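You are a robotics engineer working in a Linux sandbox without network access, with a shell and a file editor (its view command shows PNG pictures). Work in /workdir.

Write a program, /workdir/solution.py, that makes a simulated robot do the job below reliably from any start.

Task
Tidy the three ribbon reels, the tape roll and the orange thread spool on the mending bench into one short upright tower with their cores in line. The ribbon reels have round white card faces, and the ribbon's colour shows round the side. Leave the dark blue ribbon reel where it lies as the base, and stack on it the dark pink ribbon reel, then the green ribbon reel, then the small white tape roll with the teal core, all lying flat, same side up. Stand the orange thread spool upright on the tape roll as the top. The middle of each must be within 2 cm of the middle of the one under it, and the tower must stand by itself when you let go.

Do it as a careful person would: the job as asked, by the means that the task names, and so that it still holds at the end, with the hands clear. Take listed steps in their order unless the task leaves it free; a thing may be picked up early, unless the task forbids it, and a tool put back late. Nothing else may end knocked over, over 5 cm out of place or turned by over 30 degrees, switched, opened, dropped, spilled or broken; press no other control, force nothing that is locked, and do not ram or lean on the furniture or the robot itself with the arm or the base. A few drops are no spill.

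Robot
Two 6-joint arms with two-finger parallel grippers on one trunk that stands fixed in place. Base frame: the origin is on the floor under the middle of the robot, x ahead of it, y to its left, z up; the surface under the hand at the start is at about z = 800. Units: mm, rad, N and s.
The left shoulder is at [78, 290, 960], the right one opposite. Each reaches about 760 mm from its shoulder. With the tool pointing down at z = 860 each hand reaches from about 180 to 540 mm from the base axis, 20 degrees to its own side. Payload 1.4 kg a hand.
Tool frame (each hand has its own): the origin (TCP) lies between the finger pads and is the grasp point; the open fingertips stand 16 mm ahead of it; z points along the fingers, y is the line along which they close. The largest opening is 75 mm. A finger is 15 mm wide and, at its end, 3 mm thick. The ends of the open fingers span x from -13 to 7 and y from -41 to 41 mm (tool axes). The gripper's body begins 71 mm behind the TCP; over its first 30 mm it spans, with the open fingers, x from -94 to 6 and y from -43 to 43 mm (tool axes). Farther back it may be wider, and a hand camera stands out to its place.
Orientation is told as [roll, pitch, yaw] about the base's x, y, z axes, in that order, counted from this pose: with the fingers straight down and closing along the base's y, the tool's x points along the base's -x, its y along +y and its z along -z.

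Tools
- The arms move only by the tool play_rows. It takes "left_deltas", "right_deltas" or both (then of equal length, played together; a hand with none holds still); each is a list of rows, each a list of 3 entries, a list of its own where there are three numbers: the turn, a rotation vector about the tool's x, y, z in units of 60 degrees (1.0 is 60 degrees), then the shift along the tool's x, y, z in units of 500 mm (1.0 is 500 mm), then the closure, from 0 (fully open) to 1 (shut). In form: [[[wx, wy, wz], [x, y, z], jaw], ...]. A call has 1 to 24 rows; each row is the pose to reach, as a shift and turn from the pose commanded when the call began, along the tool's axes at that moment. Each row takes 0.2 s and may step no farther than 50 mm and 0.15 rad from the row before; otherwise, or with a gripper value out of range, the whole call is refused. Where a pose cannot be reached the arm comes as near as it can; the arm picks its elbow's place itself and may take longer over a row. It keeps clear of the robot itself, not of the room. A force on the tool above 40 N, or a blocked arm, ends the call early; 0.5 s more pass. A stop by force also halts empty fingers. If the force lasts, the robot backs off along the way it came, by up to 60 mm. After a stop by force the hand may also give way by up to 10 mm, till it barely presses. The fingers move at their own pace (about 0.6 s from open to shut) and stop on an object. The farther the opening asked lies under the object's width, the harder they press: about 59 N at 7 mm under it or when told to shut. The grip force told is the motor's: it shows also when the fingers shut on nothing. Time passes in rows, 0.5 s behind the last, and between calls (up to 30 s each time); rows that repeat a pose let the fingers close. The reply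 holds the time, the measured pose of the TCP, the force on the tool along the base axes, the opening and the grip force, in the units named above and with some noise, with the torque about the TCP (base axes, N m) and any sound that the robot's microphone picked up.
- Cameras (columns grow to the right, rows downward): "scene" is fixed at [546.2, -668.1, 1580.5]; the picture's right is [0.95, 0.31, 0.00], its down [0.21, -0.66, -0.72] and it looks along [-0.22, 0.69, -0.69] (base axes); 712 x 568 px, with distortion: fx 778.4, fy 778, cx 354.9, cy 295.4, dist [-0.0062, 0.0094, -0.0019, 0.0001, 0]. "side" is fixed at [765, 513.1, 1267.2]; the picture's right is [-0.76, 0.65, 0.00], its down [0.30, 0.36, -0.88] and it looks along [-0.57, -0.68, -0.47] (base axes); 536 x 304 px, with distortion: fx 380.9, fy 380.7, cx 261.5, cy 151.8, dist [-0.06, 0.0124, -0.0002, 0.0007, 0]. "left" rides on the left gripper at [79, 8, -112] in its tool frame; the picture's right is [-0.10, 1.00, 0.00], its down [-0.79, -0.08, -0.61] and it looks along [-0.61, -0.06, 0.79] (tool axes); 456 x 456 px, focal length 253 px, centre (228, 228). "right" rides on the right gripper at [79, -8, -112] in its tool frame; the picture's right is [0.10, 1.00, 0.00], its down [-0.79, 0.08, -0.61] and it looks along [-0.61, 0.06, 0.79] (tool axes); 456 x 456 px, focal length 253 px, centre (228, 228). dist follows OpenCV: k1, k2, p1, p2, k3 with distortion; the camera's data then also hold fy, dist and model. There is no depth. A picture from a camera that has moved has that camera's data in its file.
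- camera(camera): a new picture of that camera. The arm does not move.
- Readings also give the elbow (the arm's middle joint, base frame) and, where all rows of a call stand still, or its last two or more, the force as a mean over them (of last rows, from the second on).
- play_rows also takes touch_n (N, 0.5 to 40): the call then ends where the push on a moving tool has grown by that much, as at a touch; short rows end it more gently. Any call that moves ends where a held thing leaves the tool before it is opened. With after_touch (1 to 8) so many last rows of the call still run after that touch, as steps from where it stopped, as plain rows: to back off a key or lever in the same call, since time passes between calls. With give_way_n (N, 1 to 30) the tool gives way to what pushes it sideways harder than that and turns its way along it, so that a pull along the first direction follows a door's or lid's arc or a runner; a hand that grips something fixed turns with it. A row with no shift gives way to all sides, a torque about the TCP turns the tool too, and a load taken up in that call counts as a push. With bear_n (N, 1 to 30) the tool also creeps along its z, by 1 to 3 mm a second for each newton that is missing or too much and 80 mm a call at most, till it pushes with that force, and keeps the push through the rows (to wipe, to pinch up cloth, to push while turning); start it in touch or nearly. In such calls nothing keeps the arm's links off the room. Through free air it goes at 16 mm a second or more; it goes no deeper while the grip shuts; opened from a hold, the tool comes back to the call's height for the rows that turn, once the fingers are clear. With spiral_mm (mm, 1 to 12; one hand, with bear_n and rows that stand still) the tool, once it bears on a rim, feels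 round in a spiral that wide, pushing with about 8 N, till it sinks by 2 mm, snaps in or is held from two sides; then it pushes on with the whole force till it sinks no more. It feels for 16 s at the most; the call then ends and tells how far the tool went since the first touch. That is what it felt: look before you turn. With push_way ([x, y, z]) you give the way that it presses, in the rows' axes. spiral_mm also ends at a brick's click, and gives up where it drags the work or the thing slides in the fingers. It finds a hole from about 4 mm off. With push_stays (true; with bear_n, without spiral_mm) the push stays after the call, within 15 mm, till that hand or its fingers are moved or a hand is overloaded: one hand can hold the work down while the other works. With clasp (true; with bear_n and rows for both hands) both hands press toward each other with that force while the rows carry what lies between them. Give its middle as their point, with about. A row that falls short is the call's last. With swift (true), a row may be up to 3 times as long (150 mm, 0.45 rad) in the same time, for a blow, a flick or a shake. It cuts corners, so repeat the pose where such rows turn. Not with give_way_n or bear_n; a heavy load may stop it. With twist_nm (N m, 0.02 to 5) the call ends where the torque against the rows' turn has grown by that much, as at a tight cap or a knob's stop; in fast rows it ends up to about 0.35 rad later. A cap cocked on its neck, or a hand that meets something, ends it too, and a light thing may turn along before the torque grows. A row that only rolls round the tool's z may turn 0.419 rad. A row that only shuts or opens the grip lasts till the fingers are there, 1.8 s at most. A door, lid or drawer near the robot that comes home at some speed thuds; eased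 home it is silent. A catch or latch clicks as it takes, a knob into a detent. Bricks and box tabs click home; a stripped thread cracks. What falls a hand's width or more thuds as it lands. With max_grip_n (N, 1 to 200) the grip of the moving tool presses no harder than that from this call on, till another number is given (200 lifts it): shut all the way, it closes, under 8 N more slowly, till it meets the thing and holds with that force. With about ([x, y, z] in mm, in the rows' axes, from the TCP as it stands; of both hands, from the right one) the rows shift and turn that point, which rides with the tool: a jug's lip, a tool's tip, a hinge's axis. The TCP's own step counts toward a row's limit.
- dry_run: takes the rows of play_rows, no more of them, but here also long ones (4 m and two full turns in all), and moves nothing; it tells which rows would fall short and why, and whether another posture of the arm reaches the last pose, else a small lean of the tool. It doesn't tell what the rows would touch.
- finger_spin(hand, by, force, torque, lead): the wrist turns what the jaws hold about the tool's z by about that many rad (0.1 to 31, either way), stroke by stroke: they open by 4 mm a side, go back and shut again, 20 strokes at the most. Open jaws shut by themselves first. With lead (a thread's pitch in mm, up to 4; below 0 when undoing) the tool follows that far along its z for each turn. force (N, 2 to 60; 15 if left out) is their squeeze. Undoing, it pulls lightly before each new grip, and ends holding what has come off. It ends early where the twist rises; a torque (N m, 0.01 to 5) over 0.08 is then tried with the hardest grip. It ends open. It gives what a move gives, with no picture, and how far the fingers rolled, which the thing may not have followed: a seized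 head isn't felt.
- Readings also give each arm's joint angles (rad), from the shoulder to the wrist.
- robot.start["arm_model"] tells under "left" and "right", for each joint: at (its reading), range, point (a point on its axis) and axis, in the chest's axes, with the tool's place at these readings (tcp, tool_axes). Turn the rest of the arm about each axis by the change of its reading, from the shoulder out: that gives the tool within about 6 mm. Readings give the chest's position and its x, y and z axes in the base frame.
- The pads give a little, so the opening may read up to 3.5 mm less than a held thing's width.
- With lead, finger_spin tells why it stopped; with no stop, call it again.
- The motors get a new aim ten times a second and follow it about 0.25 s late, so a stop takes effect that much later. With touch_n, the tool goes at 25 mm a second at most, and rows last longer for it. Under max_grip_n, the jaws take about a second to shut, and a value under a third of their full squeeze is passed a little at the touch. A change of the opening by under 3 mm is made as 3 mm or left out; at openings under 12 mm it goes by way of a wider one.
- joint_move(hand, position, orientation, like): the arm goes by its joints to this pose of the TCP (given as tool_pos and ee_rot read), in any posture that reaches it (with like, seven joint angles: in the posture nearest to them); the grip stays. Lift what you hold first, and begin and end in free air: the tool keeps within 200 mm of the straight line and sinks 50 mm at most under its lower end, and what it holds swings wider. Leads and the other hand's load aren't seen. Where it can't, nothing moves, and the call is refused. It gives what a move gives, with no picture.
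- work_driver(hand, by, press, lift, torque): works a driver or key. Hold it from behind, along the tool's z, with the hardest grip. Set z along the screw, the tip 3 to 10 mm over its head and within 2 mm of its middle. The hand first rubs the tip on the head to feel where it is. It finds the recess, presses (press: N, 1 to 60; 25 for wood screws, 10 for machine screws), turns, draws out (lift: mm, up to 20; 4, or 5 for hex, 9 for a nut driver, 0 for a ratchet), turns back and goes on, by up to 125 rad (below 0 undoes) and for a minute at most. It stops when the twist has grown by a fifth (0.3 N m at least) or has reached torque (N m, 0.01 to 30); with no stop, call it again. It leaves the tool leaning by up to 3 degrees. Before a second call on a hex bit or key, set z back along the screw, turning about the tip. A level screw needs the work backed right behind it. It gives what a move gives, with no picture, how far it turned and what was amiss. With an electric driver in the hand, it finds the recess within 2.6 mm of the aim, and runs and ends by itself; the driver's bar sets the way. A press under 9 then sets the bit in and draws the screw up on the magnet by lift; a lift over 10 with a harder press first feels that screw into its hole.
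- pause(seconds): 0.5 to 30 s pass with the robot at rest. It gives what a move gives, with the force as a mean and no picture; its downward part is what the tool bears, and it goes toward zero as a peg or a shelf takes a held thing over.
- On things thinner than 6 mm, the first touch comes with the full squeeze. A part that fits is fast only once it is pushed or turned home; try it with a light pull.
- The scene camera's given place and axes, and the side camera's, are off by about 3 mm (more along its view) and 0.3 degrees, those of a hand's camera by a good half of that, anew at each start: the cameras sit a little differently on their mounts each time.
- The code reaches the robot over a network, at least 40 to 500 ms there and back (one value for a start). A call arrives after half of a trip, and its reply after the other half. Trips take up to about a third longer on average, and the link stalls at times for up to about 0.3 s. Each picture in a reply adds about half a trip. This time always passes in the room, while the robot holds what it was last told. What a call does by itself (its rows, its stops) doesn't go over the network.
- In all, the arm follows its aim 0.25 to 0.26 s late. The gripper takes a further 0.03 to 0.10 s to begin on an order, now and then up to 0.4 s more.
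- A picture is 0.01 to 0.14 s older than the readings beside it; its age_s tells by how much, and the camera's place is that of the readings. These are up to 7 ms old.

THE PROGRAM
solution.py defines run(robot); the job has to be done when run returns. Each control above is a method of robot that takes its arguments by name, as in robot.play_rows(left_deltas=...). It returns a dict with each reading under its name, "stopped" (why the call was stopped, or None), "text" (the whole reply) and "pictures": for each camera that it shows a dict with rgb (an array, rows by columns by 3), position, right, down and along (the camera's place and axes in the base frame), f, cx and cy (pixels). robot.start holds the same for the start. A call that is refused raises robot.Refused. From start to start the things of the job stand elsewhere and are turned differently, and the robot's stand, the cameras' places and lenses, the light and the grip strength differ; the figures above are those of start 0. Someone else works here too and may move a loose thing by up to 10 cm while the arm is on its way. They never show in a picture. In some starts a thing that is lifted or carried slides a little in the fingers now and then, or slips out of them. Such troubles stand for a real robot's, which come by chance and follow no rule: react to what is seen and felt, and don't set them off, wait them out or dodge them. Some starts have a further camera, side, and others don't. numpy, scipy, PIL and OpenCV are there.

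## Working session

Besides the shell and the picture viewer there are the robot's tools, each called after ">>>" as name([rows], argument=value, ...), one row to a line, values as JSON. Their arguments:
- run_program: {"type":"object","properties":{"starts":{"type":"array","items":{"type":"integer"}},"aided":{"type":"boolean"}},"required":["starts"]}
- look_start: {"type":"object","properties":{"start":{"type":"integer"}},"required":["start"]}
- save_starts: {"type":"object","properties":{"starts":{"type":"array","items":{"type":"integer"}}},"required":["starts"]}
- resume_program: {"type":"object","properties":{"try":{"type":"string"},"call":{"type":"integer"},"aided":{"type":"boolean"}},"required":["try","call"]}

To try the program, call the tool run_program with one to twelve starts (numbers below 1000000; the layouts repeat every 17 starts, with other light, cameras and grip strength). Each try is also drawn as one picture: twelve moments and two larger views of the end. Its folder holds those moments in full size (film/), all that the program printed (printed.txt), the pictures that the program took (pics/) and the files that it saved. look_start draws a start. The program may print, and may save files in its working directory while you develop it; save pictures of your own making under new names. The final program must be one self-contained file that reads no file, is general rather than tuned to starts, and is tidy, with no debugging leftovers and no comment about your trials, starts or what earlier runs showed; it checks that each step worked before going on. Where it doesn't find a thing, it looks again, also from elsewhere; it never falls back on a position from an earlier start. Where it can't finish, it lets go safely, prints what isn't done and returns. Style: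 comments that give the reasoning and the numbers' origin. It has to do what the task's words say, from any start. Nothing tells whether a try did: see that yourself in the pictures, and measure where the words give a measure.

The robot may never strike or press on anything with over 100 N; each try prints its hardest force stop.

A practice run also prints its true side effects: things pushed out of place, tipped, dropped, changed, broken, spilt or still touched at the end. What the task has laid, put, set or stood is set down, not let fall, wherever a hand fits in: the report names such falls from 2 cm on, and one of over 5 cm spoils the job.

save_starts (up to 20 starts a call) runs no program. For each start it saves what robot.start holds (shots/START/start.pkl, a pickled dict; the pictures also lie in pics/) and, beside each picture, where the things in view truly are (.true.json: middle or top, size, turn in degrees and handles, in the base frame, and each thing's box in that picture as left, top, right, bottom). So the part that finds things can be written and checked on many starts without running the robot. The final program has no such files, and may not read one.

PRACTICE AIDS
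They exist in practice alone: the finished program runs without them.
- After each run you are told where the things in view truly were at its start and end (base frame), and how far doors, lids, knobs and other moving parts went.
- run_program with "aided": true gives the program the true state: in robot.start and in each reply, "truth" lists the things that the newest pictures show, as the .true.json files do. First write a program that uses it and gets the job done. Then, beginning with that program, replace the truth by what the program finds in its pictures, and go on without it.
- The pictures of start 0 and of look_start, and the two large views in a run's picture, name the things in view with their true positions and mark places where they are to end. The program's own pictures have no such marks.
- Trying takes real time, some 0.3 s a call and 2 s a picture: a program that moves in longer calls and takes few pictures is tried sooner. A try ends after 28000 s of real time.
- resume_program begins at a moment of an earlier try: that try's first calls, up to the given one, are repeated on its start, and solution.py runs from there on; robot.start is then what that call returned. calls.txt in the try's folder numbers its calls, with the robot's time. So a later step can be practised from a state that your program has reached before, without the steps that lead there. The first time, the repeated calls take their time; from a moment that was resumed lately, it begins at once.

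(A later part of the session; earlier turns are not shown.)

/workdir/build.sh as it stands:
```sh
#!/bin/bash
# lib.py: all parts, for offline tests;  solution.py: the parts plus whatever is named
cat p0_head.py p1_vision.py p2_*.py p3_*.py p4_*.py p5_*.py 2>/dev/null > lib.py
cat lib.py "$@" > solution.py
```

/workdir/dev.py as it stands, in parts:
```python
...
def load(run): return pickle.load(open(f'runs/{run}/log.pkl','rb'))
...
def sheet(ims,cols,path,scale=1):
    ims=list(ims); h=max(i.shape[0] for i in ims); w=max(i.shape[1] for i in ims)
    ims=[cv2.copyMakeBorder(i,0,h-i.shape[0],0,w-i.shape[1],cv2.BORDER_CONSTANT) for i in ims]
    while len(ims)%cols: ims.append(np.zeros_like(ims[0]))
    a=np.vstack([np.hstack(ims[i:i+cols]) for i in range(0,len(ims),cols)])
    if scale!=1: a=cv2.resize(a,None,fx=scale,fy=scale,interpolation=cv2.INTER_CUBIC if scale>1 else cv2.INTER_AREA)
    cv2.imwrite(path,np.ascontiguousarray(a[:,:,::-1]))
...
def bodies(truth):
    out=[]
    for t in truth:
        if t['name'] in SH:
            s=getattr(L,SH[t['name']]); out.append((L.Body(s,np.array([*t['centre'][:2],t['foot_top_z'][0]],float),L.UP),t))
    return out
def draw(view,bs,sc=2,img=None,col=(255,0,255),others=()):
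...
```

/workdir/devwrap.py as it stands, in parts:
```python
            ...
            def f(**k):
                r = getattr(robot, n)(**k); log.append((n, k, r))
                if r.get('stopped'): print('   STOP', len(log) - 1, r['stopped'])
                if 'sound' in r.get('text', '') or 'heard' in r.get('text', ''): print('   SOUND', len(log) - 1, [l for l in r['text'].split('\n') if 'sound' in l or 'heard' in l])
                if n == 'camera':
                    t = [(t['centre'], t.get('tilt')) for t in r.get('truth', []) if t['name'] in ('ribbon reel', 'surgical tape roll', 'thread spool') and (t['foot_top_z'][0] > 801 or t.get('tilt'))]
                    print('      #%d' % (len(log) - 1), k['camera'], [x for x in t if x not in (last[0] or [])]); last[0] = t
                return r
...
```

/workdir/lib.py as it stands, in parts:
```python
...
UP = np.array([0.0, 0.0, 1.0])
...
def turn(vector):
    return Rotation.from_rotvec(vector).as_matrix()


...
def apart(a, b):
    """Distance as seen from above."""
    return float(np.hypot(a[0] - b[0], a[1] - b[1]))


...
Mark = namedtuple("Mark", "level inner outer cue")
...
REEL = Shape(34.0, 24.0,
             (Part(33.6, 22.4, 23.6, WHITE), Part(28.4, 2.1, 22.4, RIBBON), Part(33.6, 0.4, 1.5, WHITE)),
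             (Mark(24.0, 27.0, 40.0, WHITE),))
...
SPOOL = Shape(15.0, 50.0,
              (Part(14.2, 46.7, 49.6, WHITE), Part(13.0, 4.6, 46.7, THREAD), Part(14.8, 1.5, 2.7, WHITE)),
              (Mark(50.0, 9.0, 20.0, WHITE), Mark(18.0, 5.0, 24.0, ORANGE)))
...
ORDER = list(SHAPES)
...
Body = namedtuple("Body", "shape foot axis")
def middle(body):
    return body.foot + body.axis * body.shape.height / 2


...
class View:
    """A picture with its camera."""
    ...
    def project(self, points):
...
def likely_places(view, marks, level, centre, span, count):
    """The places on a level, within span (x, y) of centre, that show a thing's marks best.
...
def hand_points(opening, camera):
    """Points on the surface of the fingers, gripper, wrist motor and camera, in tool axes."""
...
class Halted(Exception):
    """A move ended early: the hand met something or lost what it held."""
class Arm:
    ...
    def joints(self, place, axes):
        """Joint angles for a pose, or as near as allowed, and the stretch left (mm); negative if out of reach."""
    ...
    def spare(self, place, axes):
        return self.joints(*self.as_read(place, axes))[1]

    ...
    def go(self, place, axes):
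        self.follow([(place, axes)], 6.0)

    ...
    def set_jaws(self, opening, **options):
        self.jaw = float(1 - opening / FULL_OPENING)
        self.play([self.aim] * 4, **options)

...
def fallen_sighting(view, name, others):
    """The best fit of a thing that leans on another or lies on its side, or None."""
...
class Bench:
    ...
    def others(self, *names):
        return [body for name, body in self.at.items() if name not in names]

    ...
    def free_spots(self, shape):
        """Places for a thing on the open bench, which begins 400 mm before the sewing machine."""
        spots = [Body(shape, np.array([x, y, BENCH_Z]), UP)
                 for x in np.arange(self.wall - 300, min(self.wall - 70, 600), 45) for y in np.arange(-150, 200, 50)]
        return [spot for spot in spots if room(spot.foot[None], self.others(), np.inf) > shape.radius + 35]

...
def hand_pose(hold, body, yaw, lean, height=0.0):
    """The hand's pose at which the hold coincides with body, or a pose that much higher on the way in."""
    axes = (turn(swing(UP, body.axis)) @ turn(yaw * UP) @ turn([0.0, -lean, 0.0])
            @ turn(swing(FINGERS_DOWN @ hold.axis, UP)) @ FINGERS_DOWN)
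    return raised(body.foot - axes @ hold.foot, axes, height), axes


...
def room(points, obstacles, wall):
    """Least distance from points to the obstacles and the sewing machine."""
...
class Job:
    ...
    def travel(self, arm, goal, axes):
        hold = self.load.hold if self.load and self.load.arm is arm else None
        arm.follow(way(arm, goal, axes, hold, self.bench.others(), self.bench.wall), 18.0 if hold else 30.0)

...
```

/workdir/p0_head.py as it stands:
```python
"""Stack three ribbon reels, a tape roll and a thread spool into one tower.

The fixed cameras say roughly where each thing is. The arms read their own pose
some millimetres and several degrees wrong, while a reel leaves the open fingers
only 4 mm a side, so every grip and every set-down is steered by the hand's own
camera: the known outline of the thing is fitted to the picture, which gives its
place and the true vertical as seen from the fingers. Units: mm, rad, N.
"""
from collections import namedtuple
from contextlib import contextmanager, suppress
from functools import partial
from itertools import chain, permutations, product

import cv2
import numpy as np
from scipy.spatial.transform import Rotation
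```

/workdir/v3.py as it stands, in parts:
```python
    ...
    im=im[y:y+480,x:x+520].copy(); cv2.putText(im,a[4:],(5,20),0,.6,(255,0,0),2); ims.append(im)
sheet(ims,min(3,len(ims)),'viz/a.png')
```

>>> run_program(starts=[88,89,90,94], aided=true)

```text
start 88: the program ran to its end; ended at 258 s after 151 calls; force stops 0; side effects: none; picture: runs/012_start88/film.png
truly, at the start (base frame, mm): ribbon reel middle [478.0, -200.0, 812.0], turned -176.0 degrees; ribbon reel middle [572.0, -49.0, 812.0], turned 157.0 degrees; ribbon reel middle [404.0, 167.0, 812.0], turned -64.0 degrees; surgical tape roll middle [646.0, 143.0, 806.0], turned -111.0 degrees; thread spool middle [594.0, -191.0, 825.0], turned -143.0 degrees
truly, at the end (base frame, mm): ribbon reel middle [570.0, -53.0, 836.0], turned -153.0 degrees; ribbon reel middle [572.0, -49.0, 812.0], turned 157.0 degrees; ribbon reel middle [570.0, -55.0, 860.0], turned -92.0 degrees; surgical tape roll middle [574.0, -57.0, 878.0], turned -141.0 degrees; thread spool middle [575.0, -56.0, 910.0], turned -130.0 degrees; leather tag middle [630.0, -340.0, 802.0], turned 87.0 degrees; notions chest top left drawer middle [520.0, -529.0, 634.0], slid to 0.0 (shut 0.0, open 384.0); cloth patch middle [656.0, 303.0, 801.0], its own corners [[720.0, 234.0, 801.0], [723.0, 362.0, 802.0], [596.0, 370.0, 803.0], [593.0, 242.0, 802.0]], 100% lying open; tailor chalk middle [685.0, 429.0, 803.0], turned 110.0 degrees; empty bobbin middle [650.0, -260.0, 806.0], turned 90.0 degrees; eyelet press plunger middle [730.0, -440.0, 984.0], slid to -0.0 (shut 0.0, open 29.0)
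truly, parts that move: mending chest top right drawer slides from 0 (shut) to 384 (open) mm: 0 at the start, 0 to 0 on the way, 0 at the end; sewing machine power switch turns from 0 (shut) to 36 (open) degrees: -0 at the start, -0 to -0 on the way, -0 at the end; sewing speed dial turns from 0 (shut) to 120 (open) degrees: 60 at the start, 60 to 60 on the way, 60 at the end; eyelet press plunger slides from 0 (shut) to 29 (open) mm: -0 at the start, -0 to -0 on the way, -0 at the end; sewing machine handwheel turns from 0 (shut) to 360 (open) degrees: 0 at the start, 0 to 0 on the way, 0 at the end; notions chest top left drawer slides from 0 (shut) to 384 (open) mm: 0 at the start, 0 to 0 on the way, 0 at the end; bobbin winder lever turns from 0 (shut) to 36 (open) degrees: -0 at the start, -0 to -0 on the way, -0 at the end; sewing start button slides from 0 (shut) to 3 (open) mm: -0 at the start, -0 to -0 on the way, -0 at the end
 ': [562, -52, 824], 'green': [562, -53, 848], 'tape ': [568, -53, 872], 'spool': [564, -54, 885]} []
The tower stands.

start 89: the program ran to its end; ended at 216 s after 127 calls; force stops 0; side effects: none; picture: runs/012_start89/film.png
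truly, at the start (base frame, mm): ribbon reel middle [329.0, -105.0, 812.0], turned -136.0 degrees; ribbon reel middle [458.0, 48.0, 812.0], turned -177.0 degrees; ribbon reel middle [463.0, 258.0, 812.0], turned -133.0 degrees; surgical tape roll middle [557.0, 199.0, 806.0], turned 94.0 degrees; thread spool middle [454.0, -145.0, 825.0], turned -150.0 degrees; cloth patch middle [606.0, 303.0, 801.0], its own corners [[670.0, 234.0, 801.0], [673.0, 362.0, 802.0], [546.0, 370.0, 803.0], [543.0, 242.0, 802.0]], 100% lying open; sewing speed dial middle [672.0, -145.0, 1010.0], turned to 60.0 degrees (shut 0.0, open 120.0); sewing start button middle [695.0, 140.0, 970.0], slid to -0.0 (shut 0.0, open 3.0); sewing machine power switch middle [671.0, -145.0, 882.0], turned to -0.0 degrees (shut 0.0, open 36.0); empty bobbin middle [600.0, -260.0, 806.0], turned 90.0 degrees; wound bobbin middle [692.0, 140.0, 852.0], turned 90.0 degrees
truly, at the end (base frame, mm): ribbon reel middle [457.0, 49.0, 836.0], turned -113.0 degrees; ribbon reel middle [458.0, 48.0, 812.0], turned -177.0 degrees; ribbon reel middle [456.0, 49.0, 860.0], turned -158.0 degrees; surgical tape roll middle [457.0, 48.0, 878.0], turned 75.0 degrees; thread spool middle [459.0, 47.0, 910.0], turned -125.0 degrees; leather tag middle [580.0, -340.0, 802.0], turned 87.0 degrees; cloth patch middle [606.0, 303.0, 801.0], its own corners [[670.0, 234.0, 801.0], [673.0, 362.0, 802.0], [546.0, 370.0, 803.0], [543.0, 242.0, 802.0]], 100% lying open; empty bobbin middle [600.0, -260.0, 806.0], turned 90.0 degrees; notions chest top left drawer middle [470.0, -528.0, 634.0], slid to 0.0 (shut 0.0, open 384.0); eyelet press plunger middle [680.0, -440.0, 984.0], slid to -0.0 (shut 0.0, open 29.0); tailor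 chalk middle [647.0, 429.0, 803.0], turned 110.0 degrees; leather tag middle [665.0, -340.0, 802.0], turned 96.0 degrees; empty bobbin middle [650.0, -260.0, 806.0], turned 90.0 degrees
truly, parts that move: sewing speed dial turns from 0 (shut) to 120 (open) degrees: 60 at the start, 60 to 60 on the way, 60 at the end; sewing start button slides from 0 (shut) to 3 (open) mm: -0 at the start, -0 to -0 on the way, -0 at the end; sewing machine power switch turns from 0 (shut) to 36 (open) degrees: -0 at the start, -0 to -0 on the way, -0 at the end; eyelet press plunger slides from 0 (shut) to 29 (open) mm: -0 at the start, -0 to -0 on the way, -0 at the end; presser foot slides from 0 (shut) to 26 (open) mm: 0.1 at the start, 0.1 to 0.1 on the way, 0.1 at the end; sewing machine handwheel turns from 0 (shut) to 360 (open) degrees: 0 at the start, 0 to 0 on the way, 0 at the end; bobbin winder lever turns from 0 (shut) to 36 (open) degrees: -0 at the start, -0 to -0 on the way, -0 at the end; bobbin winder turns from 0 (shut) to 360 (open) degrees: 0 at the start, 0 to 0 on the way, 0 at the end
pink ': [464, 36, 824], 'green': [463, 37, 848], 'tape ': [464, 36, 872], 'spool': [465, 35, 885]} []
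The tower stands.

start 90: the program ran to its end; ended at 218 s after 123 calls; force stops 0; side effects: none; picture: runs/012_start90/film.png
truly, at the start (base frame, mm): ribbon reel middle [347.0, -151.0, 812.0], turned 95.0 degrees; ribbon reel middle [342.0, 37.0, 812.0], turned -33.0 degrees; ribbon reel middle [445.0, 153.0, 812.0], turned 98.0 degrees; surgical tape roll middle [417.0, 240.0, 806.0], turned 60.0 degrees; thread spool middle [506.0, -87.0, 825.0], turned 7.0 degrees; empty bobbin middle [650.0, -210.0, 806.0], turned 90.0 degrees; leather tag middle [630.0, -290.0, 802.0], turned 87.0 degrees; sewing speed dial middle [722.0, -95.0, 1010.0], turned to 60.0 degrees (shut 0.0, open 120.0); sewing machine power switch middle [721.0, -95.0, 882.0], turned to -0.0 degrees (shut 0.0, open 36.0)
truly, at the end (base frame, mm): ribbon reel middle [341.0, 39.0, 836.0], turned 110.0 degrees; ribbon reel middle [342.0, 37.0, 812.0], turned -33.0 degrees; ribbon reel middle [340.0, 39.0, 860.0], turned 75.0 degrees; surgical tape roll middle [339.0, 39.0, 878.0], turned 27.0 degrees; thread spool middle [339.0, 40.0, 910.0], turned 43.0 degrees; tailor chalk middle [542.0, 479.0, 803.0], turned 110.0 degrees; leather tag middle [630.0, -290.0, 802.0], turned 87.0 degrees; notions chest top left drawer middle [520.0, -478.0, 634.0], slid to 0.0 (shut 0.0, open 384.0); cloth patch middle [656.0, 353.0, 801.0], its own corners [[720.0, 284.0, 801.0], [722.0, 412.0, 802.0], [596.0, 420.0, 803.0], [593.0, 292.0, 802.0]], 100% lying open; eyelet press plunger middle [730.0, -390.0, 984.0], slid to -0.0 (shut 0.0, open 29.0)
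truly, parts that move: sewing speed dial turns from 0 (shut) to 120 (open) degrees: 60 at the start, 60 to 60 on the way, 60 at the end; sewing machine power switch turns from 0 (shut) to 36 (open) degrees: -0 at the start, -0 to -0 on the way, -0 at the end; notions chest top left drawer slides from 0 (shut) to 384 (open) mm: 0 at the start, 0 to 0 on the way, 0 at the end; eyelet press plunger slides from 0 (shut) to 29 (open) mm: -0 at the start, -0 to -0 on the way, -0 at the end; sewing start button slides from 0 (shut) to 3 (open) mm: -0 at the start, -0 to -0 on the way, -0 at the end; presser foot slides from 0 (shut) to 26 (open) mm: 0.1 at the start, 0.1 to 0.1 on the way, 0.1 at the end; bobbin winder lever turns from 0 (shut) to 36 (open) degrees: -0 at the start, -0 to -0 on the way, -0 at the end; sewing machine handwheel turns from 0 (shut) to 360 (open) degrees: 0 at the start, 0 to 0 on the way, 0 at the end
pink ': [341, 41, 824], 'green': [339, 41, 848], 'tape ': [339, 42, 872], 'spool': [339, 39, 885]} []
The tower stands.

start 94: the program ran to its end; ended at 169 s after 92 calls; force stops 0; side effects: spool is still touched; picture: runs/012_start94/film.png
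truly, at the start (base frame, mm): ribbon reel middle [356.0, -114.0, 812.0], turned -119.0 degrees; ribbon reel middle [517.0, 123.0, 812.0], turned 173.0 degrees; ribbon reel middle [385.0, 182.0, 812.0], turned -43.0 degrees; surgical tape roll middle [606.0, 140.0, 806.0], turned -177.0 degrees; thread spool middle [540.0, 41.0, 825.0], turned -137.0 degrees; leather tag middle [580.0, -290.0, 802.0], turned 87.0 degrees; eyelet press plunger middle [680.0, -390.0, 984.0], slid to -0.0 (shut 0.0, open 29.0); notions chest top left drawer middle [470.0, -478.0, 634.0], slid to 0.0 (shut 0.0, open 384.0); cloth patch middle [606.0, 353.0, 801.0], its own corners [[670.0, 284.0, 801.0], [672.0, 412.0, 802.0], [546.0, 420.0, 803.0], [543.0, 292.0, 802.0]], 100% lying open; empty bobbin middle [600.0, -210.0, 806.0], turned 90.0 degrees
truly, at the end (base frame, mm): ribbon reel middle [514.0, 124.0, 836.0], turned -90.0 degrees; ribbon reel middle [517.0, 123.0, 812.0], turned 173.0 degrees; ribbon reel middle [514.0, 123.0, 860.0], turned -49.0 degrees; surgical tape roll middle [512.0, 123.0, 878.0], turned 178.0 degrees; thread spool middle [469.0, -8.0, 843.0], turned -140.0 degrees; sewing machine power switch middle [671.0, -95.0, 882.0], turned to -0.0 degrees (shut 0.0, open 36.0); empty bobbin middle [600.0, -210.0, 806.0], turned 90.0 degrees; sewing speed dial middle [672.0, -95.0, 1010.0], turned to 60.0 degrees (shut 0.0, open 120.0); empty bobbin middle [650.0, -210.0, 806.0], turned 90.0 degrees; sewing machine middle [750.0, 50.0, 948.0], turned -90.0 degrees; leather tag middle [580.0, -290.0, 802.0], turned 87.0 degrees; empty bobbin middle [700.0, -210.0, 806.0], turned 90.0 degrees; leather tag middle [665.0, -290.0, 802.0], turned 96.0 degrees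; sewing machine handwheel middle [750.0, -162.0, 1020.0], turned to 0.0 degrees (shut 0.0, open 360.0); thimble middle [790.0, -200.0, 811.0], turned 90.0 degrees; bobbin winder lever middle [747.0, -115.0, 1090.0], turned to -0.0 degrees (shut 0.0, open 36.0)
truly, parts that move: eyelet press plunger slides from 0 (shut) to 29 (open) mm: -0 at the start, -0 to -0 on the way, -0 at the end; notions chest top left drawer slides from 0 (shut) to 384 (open) mm: 0 at the start, 0 to 0 on the way, 0 at the end; sewing machine power switch turns from 0 (shut) to 36 (open) degrees: -0 at the start, -0 to -0 on the way, -0 at the end; sewing speed dial turns from 0 (shut) to 120 (open) degrees: 60 at the start, 60 to 60 on the way, 60 at the end; sewing machine handwheel turns from 0 (shut) to 360 (open) degrees: 0 at the start, 0 to 0 on the way, 0 at the end; bobbin winder turns from 0 (shut) to 360 (open) degrees: 0 at the start, 0 to 0 on the way, 0 at the end; bobbin winder lever turns from 0 (shut) to 36 (open) degrees: -0 at the start, -0 to -0 on the way, -0 at the end; sewing start button slides from 0 (shut) to 3 (open) mm: -0 at the start, -0 to -0 on the way, -0 at the end
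 + extra, height)
                                 ^^^^^^^^^^
AttributeError: 'NoneType' object has no attribute 'yaw'
```

```bash
cd /workdir && tail -22 runs/012_start94/out.txt | cut -c1-160; for s in 88 89 90; do echo == $s; awk '/INJECT/{f=1} f' runs/012_start$s/out.txt | grep -v 'miss\|down' | cut -c1-190 | head -9; done
```

```text
    job.build()
    ~~~~~~~~~^^
  File "solution.py", line 1563, in build
    if not self.step():
           ~~~~~~~~~^^
  File "solution.py", line 1541, in step
    self.deliver()
    ~~~~~~~~~~~~^^
  File "solution.py", line 1639, in deliver
    s.set_aside(spot, stance)
    ~~~~~~~~~~~^^^^^^^^^^^^^^
  File "solution.py", line 1493, in set_aside
    self.travel(self.load.arm, *self.offer(spot, stance, 20.0))
                                ~~~~~~~~~~^^^^^^^^^^^^^^^^^^^^
  File "solution.py", line 1452, in offer
    axes = reachable_pose(load.arm, load.hold, target, stance, height)[1]
           ~~~~~~~~~~~~~~^^^^^^^^^^^^^^^^^^^^^^^^^^^^^^^^^^^^^^^^^^^^^
  File "solution.py", line 1031, in reachable_pose
    pose = hand_pose(hold, body, stance.yaw, stance.lean + extra, height)
                                 ^^^^^^^^^^
AttributeError: 'NoneType' object has no attribute 'yaw'

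== 88
INJECT [ 471. -149.  800.] [-0.99 -0.13  0.  ]
Setback: injected
      #124 scene []
      #125 side []
survey {'blue ': [564, -50, 800], 'pink ': [562, -52, 824], 'green': [562, -53, 848], 'tape ': [565, -56, 872], 'spool': [432, -160, 800]} []
PLAN spool right cost 0.8 tilt 40.0 grip 0.0 spot None
      #127 right []
  see spool off [ 2.4 -2.1  0.5] lean [-0.2 -0.   0. ] sup 94 77
      #129 right []
== 89
INJECT [ 398. -100.  800.] [0.63 0.78 0.  ]
Setback: injected
      #103 scene []
      #104 side []
survey {'blue ': [465, 36, 800], 'pink ': [464, 36, 824], 'green': [463, 37, 848], 'tape ': [465, 36, 872], 'spool': [415, -69, 800]} []
PLAN spool left cost 0.0 tilt 25.0 grip 0.0 spot None
      #107 left []
  see spool off [-7.4 -2.   2.3] lean [ 0.4  0.9 -0. ] sup 94 75
      #109 left []
== 90
INJECT [428. -99. 800.] [-0.45 -0.89  0.  ]
Setback: injected
      #99 scene []
      #100 side []
survey {'blue ': [344, 41, 800], 'pink ': [341, 41, 824], 'green': [339, 41, 848], 'tape ': [339, 40, 872], 'spool': [429, -127, 800]} []
PLAN spool right cost 0.0 tilt 25.0 grip 0.0 spot None
      #103 right []
  see spool off [-1.5  0.1 -0.9] lean [-0.3  0.4  0. ] sup 92 74
      #105 right []
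```

```bash
cd /workdir && cat > inject2.py <<'E'


# dev only: lay the spool on its side when it is first carried
_run2 = run
_deliver = Job.deliver
def run(robot):
    rng = np.random.default_rng(int(robot.start['pictures']['scene']['rgb'].sum()))
    todo = [1]
    def deliver(s):
        if todo and s.load.name == 'spool':
            todo.pop(); arm = s.load.arm
            spots = [p for p in s.bench.free_spots(REEL) if apart(p.foot, s.bench.at[ORDER[0]].foot) > 125]
            hand = hand_points(56, arm.camera)
            for _ in range(3000):
                spot = spots[rng.integers(len(spots))]
                axis = turn(np.radians(78) * turn(rng.uniform(0, 6.28) * UP)[:, 0]) @ UP
                body = Body(SPOOL, spot.foot + rng.uniform(28, 50) * UP - 25 * axis, axis)
                p, a = hand_pose(s.load.hold, body, rng.uniform(-3.14, 3.14), 0.0)
                pts = p + hand @ a.T
                if (min(arm.spare(p, a), arm.spare(p + 60 * UP, a)) > 0 and pts[:, 2].min() > 812 and abs(a[2, 1]) < .6
                        and room(pts, s.bench.others(), s.bench.wall) > 25 and abs(arm.joints(p, a)[0][4]) < 1.1): break
            else: return _deliver(s)
            s.travel(arm, p + 40 * UP, a); arm.go(p, a)
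            print('INJECT', middle(s.load.body).round(), s.load.body.axis.round(2))
            arm.set_jaws(75.0); arm.go(p + 60 * UP, a); arm.set_jaws(0.0)
            raise Halted('injected')
        _deliver(s)
    Job.deliver = deliver
    _run2(robot)
E
./build.sh devwrap.py inject2.py && python3 -c "import solution"
```

```text
(no output)
```

>>> run_program(starts=[88,89,90,94], aided=true)

```text
start 88: the program ran to its end; ended at 273 s after 152 calls; force stops 0; side effects: none; picture: runs/013_start88/film.png
truly, at the start (base frame, mm): ribbon reel middle [478.0, -200.0, 812.0], turned -176.0 degrees; ribbon reel middle [572.0, -49.0, 812.0], turned 157.0 degrees; ribbon reel middle [404.0, 167.0, 812.0], turned -64.0 degrees; surgical tape roll middle [646.0, 143.0, 806.0], turned -111.0 degrees; thread spool middle [594.0, -191.0, 825.0], turned -143.0 degrees
truly, at the end (base frame, mm): ribbon reel middle [571.0, -51.0, 836.0], turned -153.0 degrees; ribbon reel middle [572.0, -49.0, 812.0], turned 157.0 degrees; ribbon reel middle [572.0, -52.0, 860.0], turned -92.0 degrees; surgical tape roll middle [574.0, -54.0, 878.0], turned -141.0 degrees; thread spool middle [576.0, -53.0, 910.0], turned -91.0 degrees; leather tag middle [630.0, -340.0, 802.0], turned 87.0 degrees; notions chest top left drawer middle [520.0, -529.0, 634.0], slid to 0.0 (shut 0.0, open 384.0); cloth patch middle [656.0, 303.0, 801.0], its own corners [[720.0, 234.0, 801.0], [723.0, 362.0, 802.0], [596.0, 370.0, 803.0], [593.0, 242.0, 802.0]], 100% lying open; empty bobbin middle [650.0, -260.0, 806.0], turned 90.0 degrees; tailor chalk middle [685.0, 429.0, 803.0], turned 110.0 degrees; eyelet press plunger middle [730.0, -440.0, 984.0],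 slid to -0.0 (shut 0.0, open 29.0); leather tag middle [715.0, -340.0, 802.0], turned 96.0 degrees
truly, parts that move: mending chest top right drawer slides from 0 (shut) to 384 (open) mm: 0 at the start, 0 to 0 on the way, 0 at the end; sewing machine power switch turns from 0 (shut) to 36 (open) degrees: -0 at the start, -0 to -0 on the way, -0 at the end; sewing speed dial turns from 0 (shut) to 120 (open) degrees: 60 at the start, 60 to 60 on the way, 60 at the end; eyelet press plunger slides from 0 (shut) to 29 (open) mm: -0 at the start, -0 to -0 on the way, -0 at the end; sewing machine handwheel turns from 0 (shut) to 360 (open) degrees: 0 at the start, 0 to 0 on the way, 0 at the end; notions chest top left drawer slides from 0 (shut) to 384 (open) mm: 0 at the start, 0 to 0 on the way, 0 at the end; bobbin winder lever turns from 0 (shut) to 36 (open) degrees: -0 at the start, -0 to -0 on the way, -0 at the end; sewing start button slides from 0 (shut) to 3 (open) mm: -0 at the start, -0 to -0 on the way, -0 at the end
 ': [563, -51, 824], 'green': [563, -49, 848], 'tape ': [566, -51, 872], 'spool': [563, -50, 885]} []
The tower stands.

start 89: the program ran to its end; ended at 233 s after 130 calls; force stops 0; side effects: none; picture: runs/013_start89/film.png
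truly, at the start (base frame, mm): ribbon reel middle [329.0, -105.0, 812.0], turned -136.0 degrees; ribbon reel middle [458.0, 48.0, 812.0], turned -177.0 degrees; ribbon reel middle [463.0, 258.0, 812.0], turned -133.0 degrees; surgical tape roll middle [557.0, 199.0, 806.0], turned 94.0 degrees; thread spool middle [454.0, -145.0, 825.0], turned -150.0 degrees; cloth patch middle [606.0, 303.0, 801.0], its own corners [[670.0, 234.0, 801.0], [673.0, 362.0, 802.0], [546.0, 370.0, 803.0], [543.0, 242.0, 802.0]], 100% lying open; sewing speed dial middle [672.0, -145.0, 1010.0], turned to 60.0 degrees (shut 0.0, open 120.0); sewing start button middle [695.0, 140.0, 970.0], slid to -0.0 (shut 0.0, open 3.0); sewing machine power switch middle [671.0, -145.0, 882.0], turned to -0.0 degrees (shut 0.0, open 36.0); empty bobbin middle [600.0, -260.0, 806.0], turned 90.0 degrees; wound bobbin middle [692.0, 140.0, 852.0], turned 90.0 degrees
truly, at the end (base frame, mm): ribbon reel middle [456.0, 51.0, 836.0], turned -112.0 degrees; ribbon reel middle [458.0, 48.0, 812.0], turned -177.0 degrees; ribbon reel middle [453.0, 53.0, 860.0], turned -158.0 degrees; surgical tape roll middle [452.0, 55.0, 878.0], turned 75.0 degrees; thread spool middle [451.0, 53.0, 910.0], turned -129.0 degrees; leather tag middle [580.0, -340.0, 802.0], turned 87.0 degrees; cloth patch middle [606.0, 303.0, 801.0], its own corners [[670.0, 234.0, 801.0], [673.0, 362.0, 802.0], [546.0, 370.0, 803.0], [543.0, 242.0, 802.0]], 100% lying open; empty bobbin middle [600.0, -260.0, 806.0], turned 90.0 degrees; notions chest top left drawer middle [470.0, -528.0, 634.0], slid to 0.0 (shut 0.0, open 384.0); eyelet press plunger middle [680.0, -440.0, 984.0], slid to -0.0 (shut 0.0, open 29.0); tailor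 chalk middle [647.0, 429.0, 803.0], turned 110.0 degrees; leather tag middle [665.0, -340.0, 802.0], turned 96.0 degrees; empty bobbin middle [650.0, -260.0, 806.0], turned 90.0 degrees
truly, parts that move: sewing speed dial turns from 0 (shut) to 120 (open) degrees: 60 at the start, 60 to 60 on the way, 60 at the end; sewing start button slides from 0 (shut) to 3 (open) mm: -0 at the start, -0 to -0 on the way, -0 at the end; sewing machine power switch turns from 0 (shut) to 36 (open) degrees: -0 at the start, -0 to -0 on the way, -0 at the end; eyelet press plunger slides from 0 (shut) to 29 (open) mm: -0 at the start, -0 to -0 on the way, -0 at the end; presser foot slides from 0 (shut) to 26 (open) mm: 0.1 at the start, 0.1 to 0.1 on the way, 0.1 at the end; sewing machine handwheel turns from 0 (shut) to 360 (open) degrees: 0 at the start, 0 to 0 on the way, 0 at the end; bobbin winder lever turns from 0 (shut) to 36 (open) degrees: -0 at the start, -0 to -0 on the way, -0 at the end; bobbin winder turns from 0 (shut) to 360 (open) degrees: 0 at the start, 0 to 0 on the way, 0 at the end
pink ': [463, 38, 824], 'green': [462, 40, 848], 'tape ': [460, 40, 872], 'spool': [459, 37, 885]} []
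The tower stands.

start 90: the program ran to its end; ended at 166 s after 97 calls; force stops 0; side effects: none; picture: runs/013_start90/film.png
truly, at the start (base frame, mm): ribbon reel middle [347.0, -151.0, 812.0], turned 95.0 degrees; ribbon reel middle [342.0, 37.0, 812.0], turned -33.0 degrees; ribbon reel middle [445.0, 153.0, 812.0], turned 98.0 degrees; surgical tape roll middle [417.0, 240.0, 806.0], turned 60.0 degrees; thread spool middle [506.0, -87.0, 825.0], turned 7.0 degrees; empty bobbin middle [650.0, -210.0, 806.0], turned 90.0 degrees; leather tag middle [630.0, -290.0, 802.0], turned 87.0 degrees; sewing speed dial middle [722.0, -95.0, 1010.0], turned to 60.0 degrees (shut 0.0, open 120.0); sewing machine power switch middle [721.0, -95.0, 882.0], turned to -0.0 degrees (shut 0.0, open 36.0)
truly, at the end (base frame, mm): ribbon reel middle [340.0, 39.0, 836.0], turned 110.0 degrees; ribbon reel middle [342.0, 37.0, 812.0], turned -33.0 degrees; ribbon reel middle [338.0, 40.0, 860.0], turned 75.0 degrees; surgical tape roll middle [338.0, 40.0, 878.0], turned 27.0 degrees; thread spool middle [340.0, 42.0, 910.0], turned 22.0 degrees; tailor chalk middle [542.0, 479.0, 803.0], turned 110.0 degrees; leather tag middle [630.0, -290.0, 802.0], turned 87.0 degrees; cloth patch middle [656.0, 353.0, 801.0], its own corners [[720.0, 284.0, 801.0], [722.0, 412.0, 802.0], [596.0, 420.0, 803.0], [593.0, 292.0, 802.0]], 100% lying open; notions chest top left drawer middle [520.0, -478.0, 634.0], slid to 0.0 (shut 0.0, open 384.0); eyelet press plunger middle [730.0, -390.0, 984.0], slid to -0.0 (shut 0.0, open 29.0)
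truly, parts that move: sewing speed dial turns from 0 (shut) to 120 (open) degrees: 60 at the start, 60 to 60 on the way, 60 at the end; sewing machine power switch turns from 0 (shut) to 36 (open) degrees: -0 at the start, -0 to -0 on the way, -0 at the end; notions chest top left drawer slides from 0 (shut) to 384 (open) mm: 0 at the start, 0 to 0 on the way, 0 at the end; eyelet press plunger slides from 0 (shut) to 29 (open) mm: -0 at the start, -0 to -0 on the way, -0 at the end; sewing start button slides from 0 (shut) to 3 (open) mm: -0 at the start, -0 to -0 on the way, -0 at the end; presser foot slides from 0 (shut) to 26 (open) mm: 0.1 at the start, 0.1 to 0.1 on the way, 0.1 at the end; bobbin winder lever turns from 0 (shut) to 36 (open) degrees: -0 at the start, -0 to -0 on the way, -0 at the end; sewing machine handwheel turns from 0 (shut) to 360 (open) degrees: 0 at the start, 0 to 0 on the way, 0 at the end
pink ': [341, 41, 824], 'green': [339, 42, 848], 'tape ': [340, 42, 872], 'spool': [340, 40, 885]} []
The tower stands.

start 94: the program ran to its end; ended at 833 s after 353 calls; force stops 0; side effects: spool tipped; picture: runs/013_start94/film.png
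truly, at the start (base frame, mm): ribbon reel middle [356.0, -114.0, 812.0], turned -119.0 degrees; ribbon reel middle [517.0, 123.0, 812.0], turned 173.0 degrees; ribbon reel middle [385.0, 182.0, 812.0], turned -43.0 degrees; surgical tape roll middle [606.0, 140.0, 806.0], turned -177.0 degrees; thread spool middle [540.0, 41.0, 825.0], turned -137.0 degrees; leather tag middle [580.0, -290.0, 802.0], turned 87.0 degrees; eyelet press plunger middle [680.0, -390.0, 984.0], slid to -0.0 (shut 0.0, open 29.0); notions chest top left drawer middle [470.0, -478.0, 634.0], slid to 0.0 (shut 0.0, open 384.0); cloth patch middle [606.0, 353.0, 801.0], its own corners [[670.0, 284.0, 801.0], [672.0, 412.0, 802.0], [546.0, 420.0, 803.0], [543.0, 292.0, 802.0]], 100% lying open; empty bobbin middle [600.0, -210.0, 806.0], turned 90.0 degrees
truly, at the end (base frame, mm): ribbon reel middle [514.0, 126.0, 836.0], turned -86.0 degrees; ribbon reel middle [517.0, 123.0, 812.0], turned 173.0 degrees; ribbon reel middle [518.0, 124.0, 860.0], turned -45.0 degrees; surgical tape roll middle [518.0, 127.0, 878.0], turned 178.0 degrees; thread spool middle [612.0, -101.0, 814.0], turned 14.0 degrees; cloth patch middle [606.0, 353.0, 801.0], its own corners [[670.0, 284.0, 801.0], [672.0, 412.0, 802.0], [546.0, 420.0, 803.0], [543.0, 292.0, 802.0]], 100% lying open; leather tag middle [580.0, -290.0, 802.0], turned 87.0 degrees; notions chest top left drawer middle [470.0, -478.0, 634.0], slid to 0.0 (shut 0.0, open 384.0); eyelet press plunger middle [680.0, -390.0, 984.0], slid to -0.0 (shut 0.0, open 29.0); empty bobbin middle [600.0, -210.0, 806.0], turned 90.0 degrees; tailor chalk middle [689.0, 479.0, 803.0], turned 110.0 degrees; leather tag middle [665.0, -290.0, 802.0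], turned 96.0 degrees
truly, parts that move: eyelet press plunger slides from 0 (shut) to 29 (open) mm: -0 at the start, -0 to -0 on the way, -0 at the end; notions chest top left drawer slides from 0 (shut) to 384 (open) mm: 0 at the start, 0 to 0 on the way, 0 at the end; sewing machine power switch turns from 0 (shut) to 36 (open) degrees: -0 at the start, -0 to -0 on the way, -0 at the end; sewing speed dial turns from 0 (shut) to 120 (open) degrees: 60 at the start, 60 to 60 on the way, 60 at the end; sewing machine handwheel turns from 0 (shut) to 360 (open) degrees: 0 at the start, 0 to 0 on the way, 0 at the end; bobbin winder turns from 0 (shut) to 360 (open) degrees: 0 at the start, 0 to 0 on the way, 0 at the end; sewing start button slides from 0 (shut) to 3 (open) mm: -0 at the start, -0 to -0 on the way, -0 at the end; presser foot slides from 0 (shut) to 26 (open) mm: 0.1 at the start, 0.1 to 0.1 on the way, 0.1 at the end
872], 'spool': [591, -120, 822]} []
Setback: no hand can bring the spool to its place
Not done: spool not in the tower.
```

```bash
cd /workdir && for s in 88 89 90 94; do echo == $s; awk '/INJECT/{f=1} f' runs/013_start$s/out.txt | grep -v 'miss\|down' | cut -c1-190 | head -30; done
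```

```text
== 88
INJECT [ 470. -149.  848.] [-0.64  0.74  0.22]
Setback: injected
      #113 scene [([485.0, -142.0, 814.0], 90)]
      #114 side []
  hidden ['spool']
      #115 scene []
      #116 side []
survey {'blue ': [564, -50, 800], 'pink ': [563, -51, 824], 'green': [563, -49, 848], 'tape ': [566, -51, 872], 'spool': [491, -165, 816]} []
PLAN spool right cost 20.1 tilt 60.0 grip 8.0 spot None
      #119 right []
  see spool off [ 2.2  2.  -1.2] lean [ 1.   0.5 -3.2] sup 74 73
      #121 right []
  see spool off [ 6.2 -0.6  1.6] lean [0. 0. 0.] sup 78 71
      #123 right []
  see spool off [ 1.1 -3.4  6.8] lean [-0.  -0.   0.1] sup 85 77
      #125 right []
  see spool off [-0.7 -0.3  1.3] lean [-0.1 -0.  -0. ] sup 77 76
      #127 right []
  see spool off [ 1.9  3.  -2.4] lean [-0. -0.  0.] sup 90 79
      #129 right []
  see spool off [-0.5  1.3 -5.2] lean [-0. -0.  0.] sup 85 75
      #131 right []
  see spool off [ 0.   0.  -0.5] lean [0. 0. 0.] sup 86 75
      #133 right []
  see spool off [ 1.5 -3.3  5.2] lean [-0. -0.  0.] sup 84 73
      #136 right [([481.0, -155.0, 835.0], 90)]
  held off [ 0.5 -0.4  2.4] lean [79.6 45.9 -0. ] sup 88 88 77 w 28.9
      #139 right [([552.0, -52.0, 950.0], 4)]
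  held off [-0.  0.  0.] lean [ 0.2 -0.5  0. ] sup 79 79 69 w 28.9
  see green reel off [ 7.5 -1.1 -7.6] lean [-1.8 -0.4  0. ] sup 91 42
== 89
INJECT [ 351. -100.  846.] [-0.57  0.8   0.21]
Setback: injected
      #101 scene [([344.0, -85.0, 814.0], 90)]
      #102 side []
  hidden ['spool']
      #103 scene []
      #104 side []
survey {'blue ': [465, 36, 800], 'pink ': [463, 38, 824], 'green': [462, 40, 848], 'tape ': [460, 40, 872], 'spool': [368, -114, 817]} []
PLAN spool right cost 21.5 tilt 60.0 grip 8.0 spot None
      #107 right []
  see spool off [-3.8  8.1 -3.1] lean [ 0.7  0.7 -1.1] sup 84 76
      #109 right []
  see spool off [-0.5 -2.4  1.3] lean [-0.  -0.  -0.1] sup 87 84
      #111 right []
  see spool off [0.5 0.3 1.3] lean [-0.  -0.  -0.1] sup 90 87
      #113 right []
  see spool off [-0.6 -0.7 -1.9] lean [-0. -0.  0.] sup 92 79
      #116 right [([348.0, -89.0, 837.0], 90)]
  held off [0.3 0.1 0.1] lean [64.3 66.3 -0. ] sup 86 86 74 w 29.1
      #119 right [([446.0, 38.0, 940.0], 3)]
  held off [-0.  0.  0.] lean [-0.1 -0.2  0. ] sup 87 87 77 w 29.1
  see green reel off [-3.9 13.2  6.4] lean [-2.7 -0.2  0. ] sup 88 75
  measure tape roll [-0.4 -0.2  0.9] sup 100 50
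      #121 right [([449.0, 49.0, 922.0], 5)]
  held off [-0.  0. -0.] lean [ 0. -0.  0.] sup 87 87 77 w 29.1
  see green reel off [-2.4  1.5  0. ] lean [-0.1 -0.1  0. ] sup 99 87
      #123 right [([452.0, 55.0, 878.0], 0), ([450.0, 52.0, 911.0], 4)]
  held off [-0.  0.  0.] lean [ 0.1 -0.1  0. ] sup 87 87 65 w 29.1
      #126 right [([451.0, 53.0, 910.0], 0)]
  measure spool [-0.2 -2.4  1. ] sup 96 64
== 90
== 94
INJECT [ 583. -101.  837.] [ 0.07 -0.97  0.21]
Setback: injected
      #106 scene [([612.0, -101.0, 814.0], 90)]
      #107 side []
  hidden ['spool']
      #108 scene []
      #109 side []
  lookout 380.0 120.0 ['spool']
      #112 left []
survey {'blue ': [515, 126, 800], 'pink ': [512, 128, 824], 'green': [516, 128, 848], 'tape ': [518, 131, 872], 'spool': [605, -119, 815]} []
PLAN spool right cost 21.0 tilt 50.0 grip 8.0 spot None
      #118 right []
  see spool off [ 23.    3.6 -12.9] lean [-0.1  0.1 -0.5] sup 35 29
Setback: the spool is not where it was
      #123 scene []
      #124 side []
  hidden ['spool']
      #125 scene []
      #126 side []
  lookout 380.0 120.0 ['spool']
      #129 left []
survey {'blue ': [515, 126, 800], 'pink ': [512, 128, 824], 'green': [516, 128, 848], 'tape ': [518, 131, 872], 'spool': [591, -120, 822]} []
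Setback: no hand can bring the spool to its place
      #134 scene []
      #135 side []
  hidden ['spool']
      #136 scene []
      #137 side []
  lookout 380.0 120.0 ['spool']
      #140 left []
```

```bash
cd /workdir && python3 - <<'E'
from dev import *
log=load('013_start94'); recs=pickle.load(open('runs/013_start94/recs.pkl','rb'))
ims=[]
print([t for t in log[108][2]['truth'] if 'spool' in t['name']])
c0=np.array([612,-101,814.])
for i in (108,109,112,118,129):
    c,p=list(log[i][2]['pictures'].items())[0]; v=L.View(p)
    u=v.project(c0).astype(int); r=50 if i!=118 else 130
    im=cv2.copyMakeBorder(p['rgb'],r,r,r,r,cv2.BORDER_CONSTANT)[u[1]:u[1]+2*r,u[0]:u[0]+2*r]
    im=cv2.resize(im,(450,450),interpolation=cv2.INTER_CUBIC); cv2.putText(im,f'{i} {c}',(5,20),0,.6,(255,0,0),2); ims.append(im)
for run,i,c0 in (('013_start88',115,[485,-142,814.]),('013_start88',116,[485,-142,814.]),('013_start89',103,[344,-85,814.]),('013_start89',104,[344,-85,814.])):
    c,p=list(load(run)[i][2]['pictures'].items())[0]; v=L.View(p)
    u=v.project(np.array(c0)).astype(int); r=50
    im=cv2.copyMakeBorder(p['rgb'],r,r,r,r,cv2.BORDER_CONSTANT)[u[1]:u[1]+2*r,u[0]:u[0]+2*r]
    im=cv2.resize(im,(450,450),interpolation=cv2.INTER_CUBIC); cv2.putText(im,f'{run[4:]} {i} {c}',(5,20),0,.6,(255,0,0),2); ims.append(im)
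sheet(ims,3,'viz/a.png')
E
```

```text
[{'name': 'thread spool', 'centre': [612.0, -101.0, 814.0], 'size': [30.0, 29.0, 50.0], 'yaw': 14.0, 'tilt': 90, 'foot_top_z': [794.0, 835.0]}]
```

View /workdir/viz/a.png

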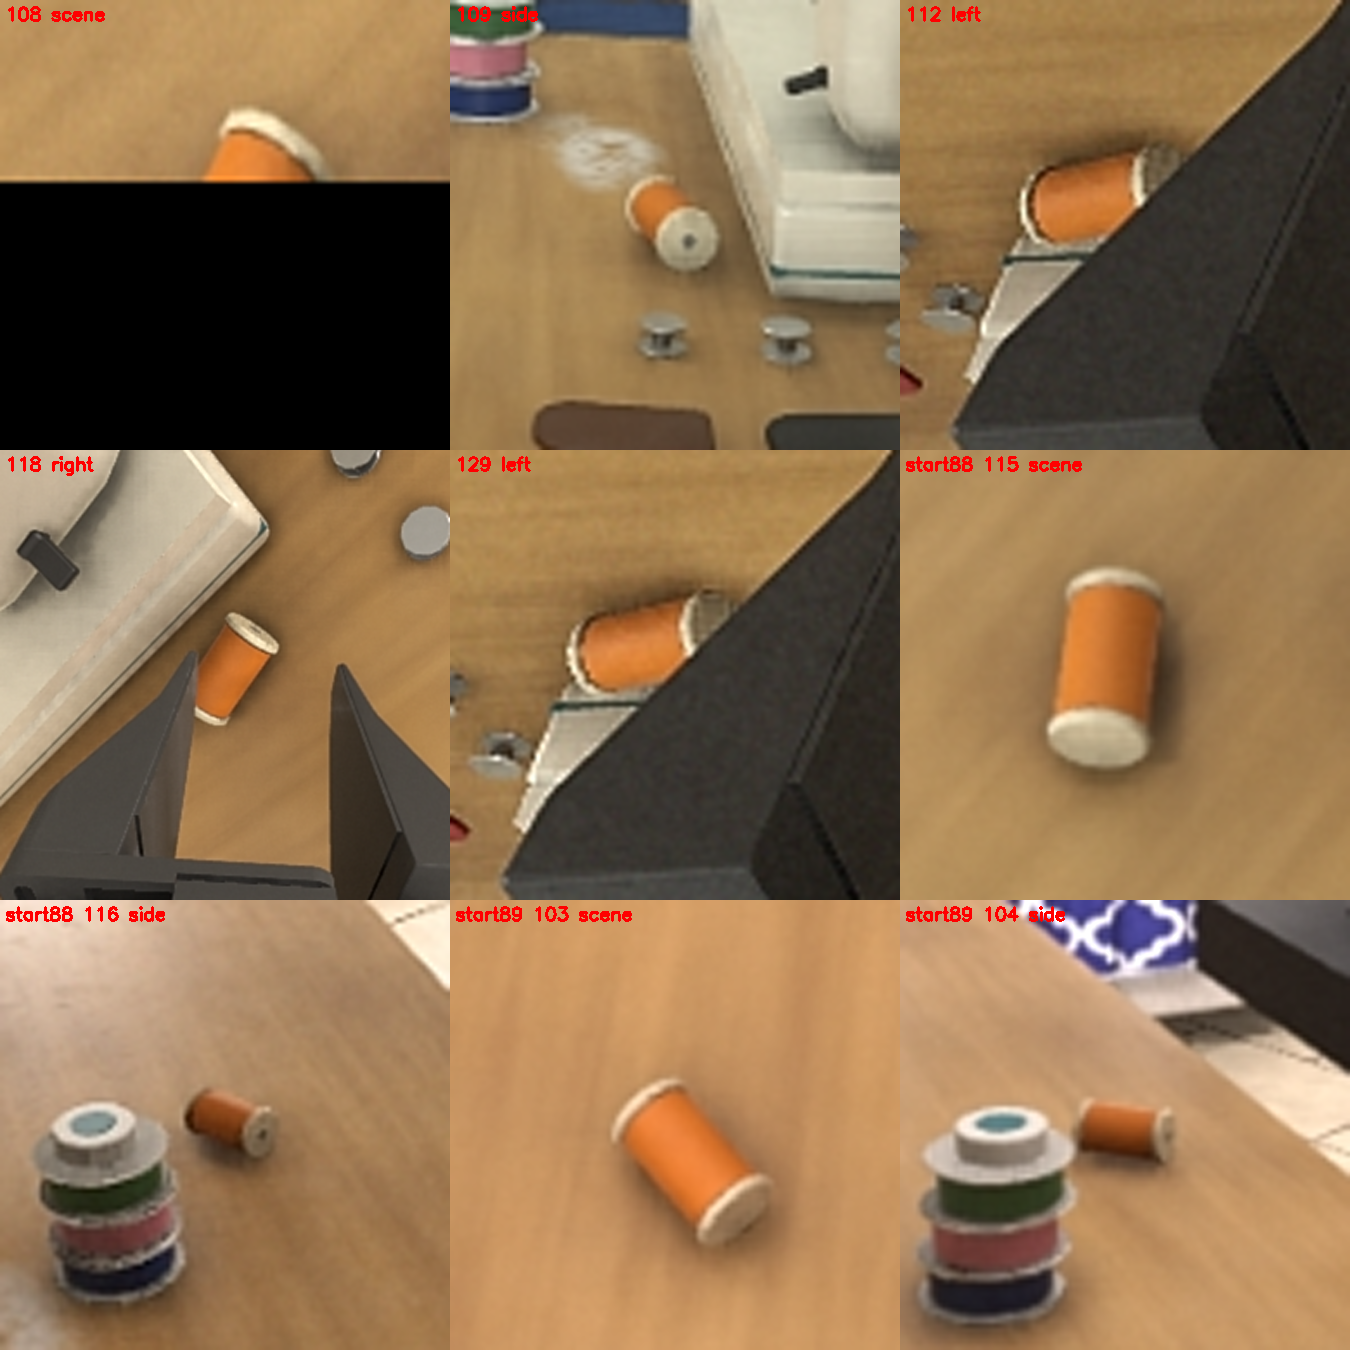

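```bash
cd /workdir && cat > t15.py <<'E'
from dev import *
import sys,time
cases=[('013_start94',(108,109,112,129),[612,-101,814.]),('013_start88',(115,116),[485,-142,814.]),('013_start89',(103,104),[344,-85,814.])]
log=load('009_start36')
ii=[i for i,(n,k,r) in enumerate(log) if n=='camera' and any(t['name']=='thread spool' and t.get('tilt',0)>60 for t in r['truth'])]
cases.append(('009_start36',ii[:7],[t['centre'] for t in log[ii[3]][2]['truth'] if t['name']=='thread spool'][0]))
ims=[]
for run,idx,c0 in cases:
    log=load(run); c0=np.array(c0)
    for i in idx:
        c,p=list(log[i][2]['pictures'].items())[0]; v=L.View(p); v.by_hand=c in('left','right')
        o=[b for b,t in bodies(log[i][2]['truth']) if b.shape is not L.SPOOL]
        t=time.time(); f=L.fallen_sighting(v,'spool',o)
        pl=L.likely_places(v,[L.Mark(15,5.,30,L.ORANGE)],800.,L.BENCH_MIDDLE,L.BENCH_SPAN,12)
        print(run,i,c,'blob',[(k,(x-c0)[:2]) for k,x in enumerate(pl) if L.apart(x,c0)<40],f and (L.middle(f.body)-c0,f.body.axis,round(f.support,2),f.count),round(time.time()-t,1))
        im=draw(v,[f.body] if f else [],sc=3,others=o); u=(v.project(c0)*3).astype(int); r=150
        im=cv2.copyMakeBorder(im,r,r,r,r,cv2.BORDER_CONSTANT)[u[1]:u[1]+2*r,u[0]:u[0]+2*r].copy(); cv2.putText(im,f'{run[9:]} {i} {c}',(5,20),0,.6,(255,0,0),2); ims.append(im)
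sheet(ims,5,'viz/a.png')
E
python3 t15.py
```

```text
013_start94 108 scene blob [] None 3.8
013_start94 109 side blob [(0, array([-8., 35.]))] None 3.8
013_start94 112 left blob [(0, array([-14.,  -5.]))] (array([-23.53,  -4.12,  -0.14]), array([-0.63,  0.76,  0.14]), 0.69, 53) 3.8
013_start94 129 left blob [(0, array([-14.,  -5.]))] (array([-21.04,   1.29,  -1.21]), array([-0.18,  0.98, -0.09]), 0.69, 57) 3.8
013_start88 115 scene blob [(0, array([-11.,  -2.]))] (array([-7.29, -1.03,  1.85]), array([ 0.51, -0.86, -0.01]), 0.85, 71) 3.6
013_start88 116 side blob [(0, array([ -1., -20.]))] (array([-0.59, -8.44, -0.97]), array([ 0.6 , -0.8 , -0.05]), 0.7, 58) 3.7
013_start89 103 scene blob [(0, array([  6., -11.]))] (array([  6.52, -12.23,   2.62]), array([-0.72,  0.69, -0.05]), 0.8, 68) 4.3
013_start89 104 side blob [(0, array([ -2., -15.]))] (array([ 2.76, -2.51, -2.1 ]), array([-0.8 ,  0.61,  0.  ]), 0.68, 54) 3.3
009_start36 128 scene blob [(8, array([22., 15.]))] None 3.3
009_start36 129 side blob [] None 4.0
009_start36 130 scene blob [(7, array([22., 15.]))] None 3.3
009_start36 131 side blob [] None 4.2
009_start36 134 left blob [] (array([ 45.78, -35.36,  -0.43]), array([ 0.41, -0.83, -0.39]), 0.69, 40) 3.8
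009_start36 139 scene blob [(10, array([22., 15.]))] None 3.3
009_start36 140 side blob [] None 4.1
```

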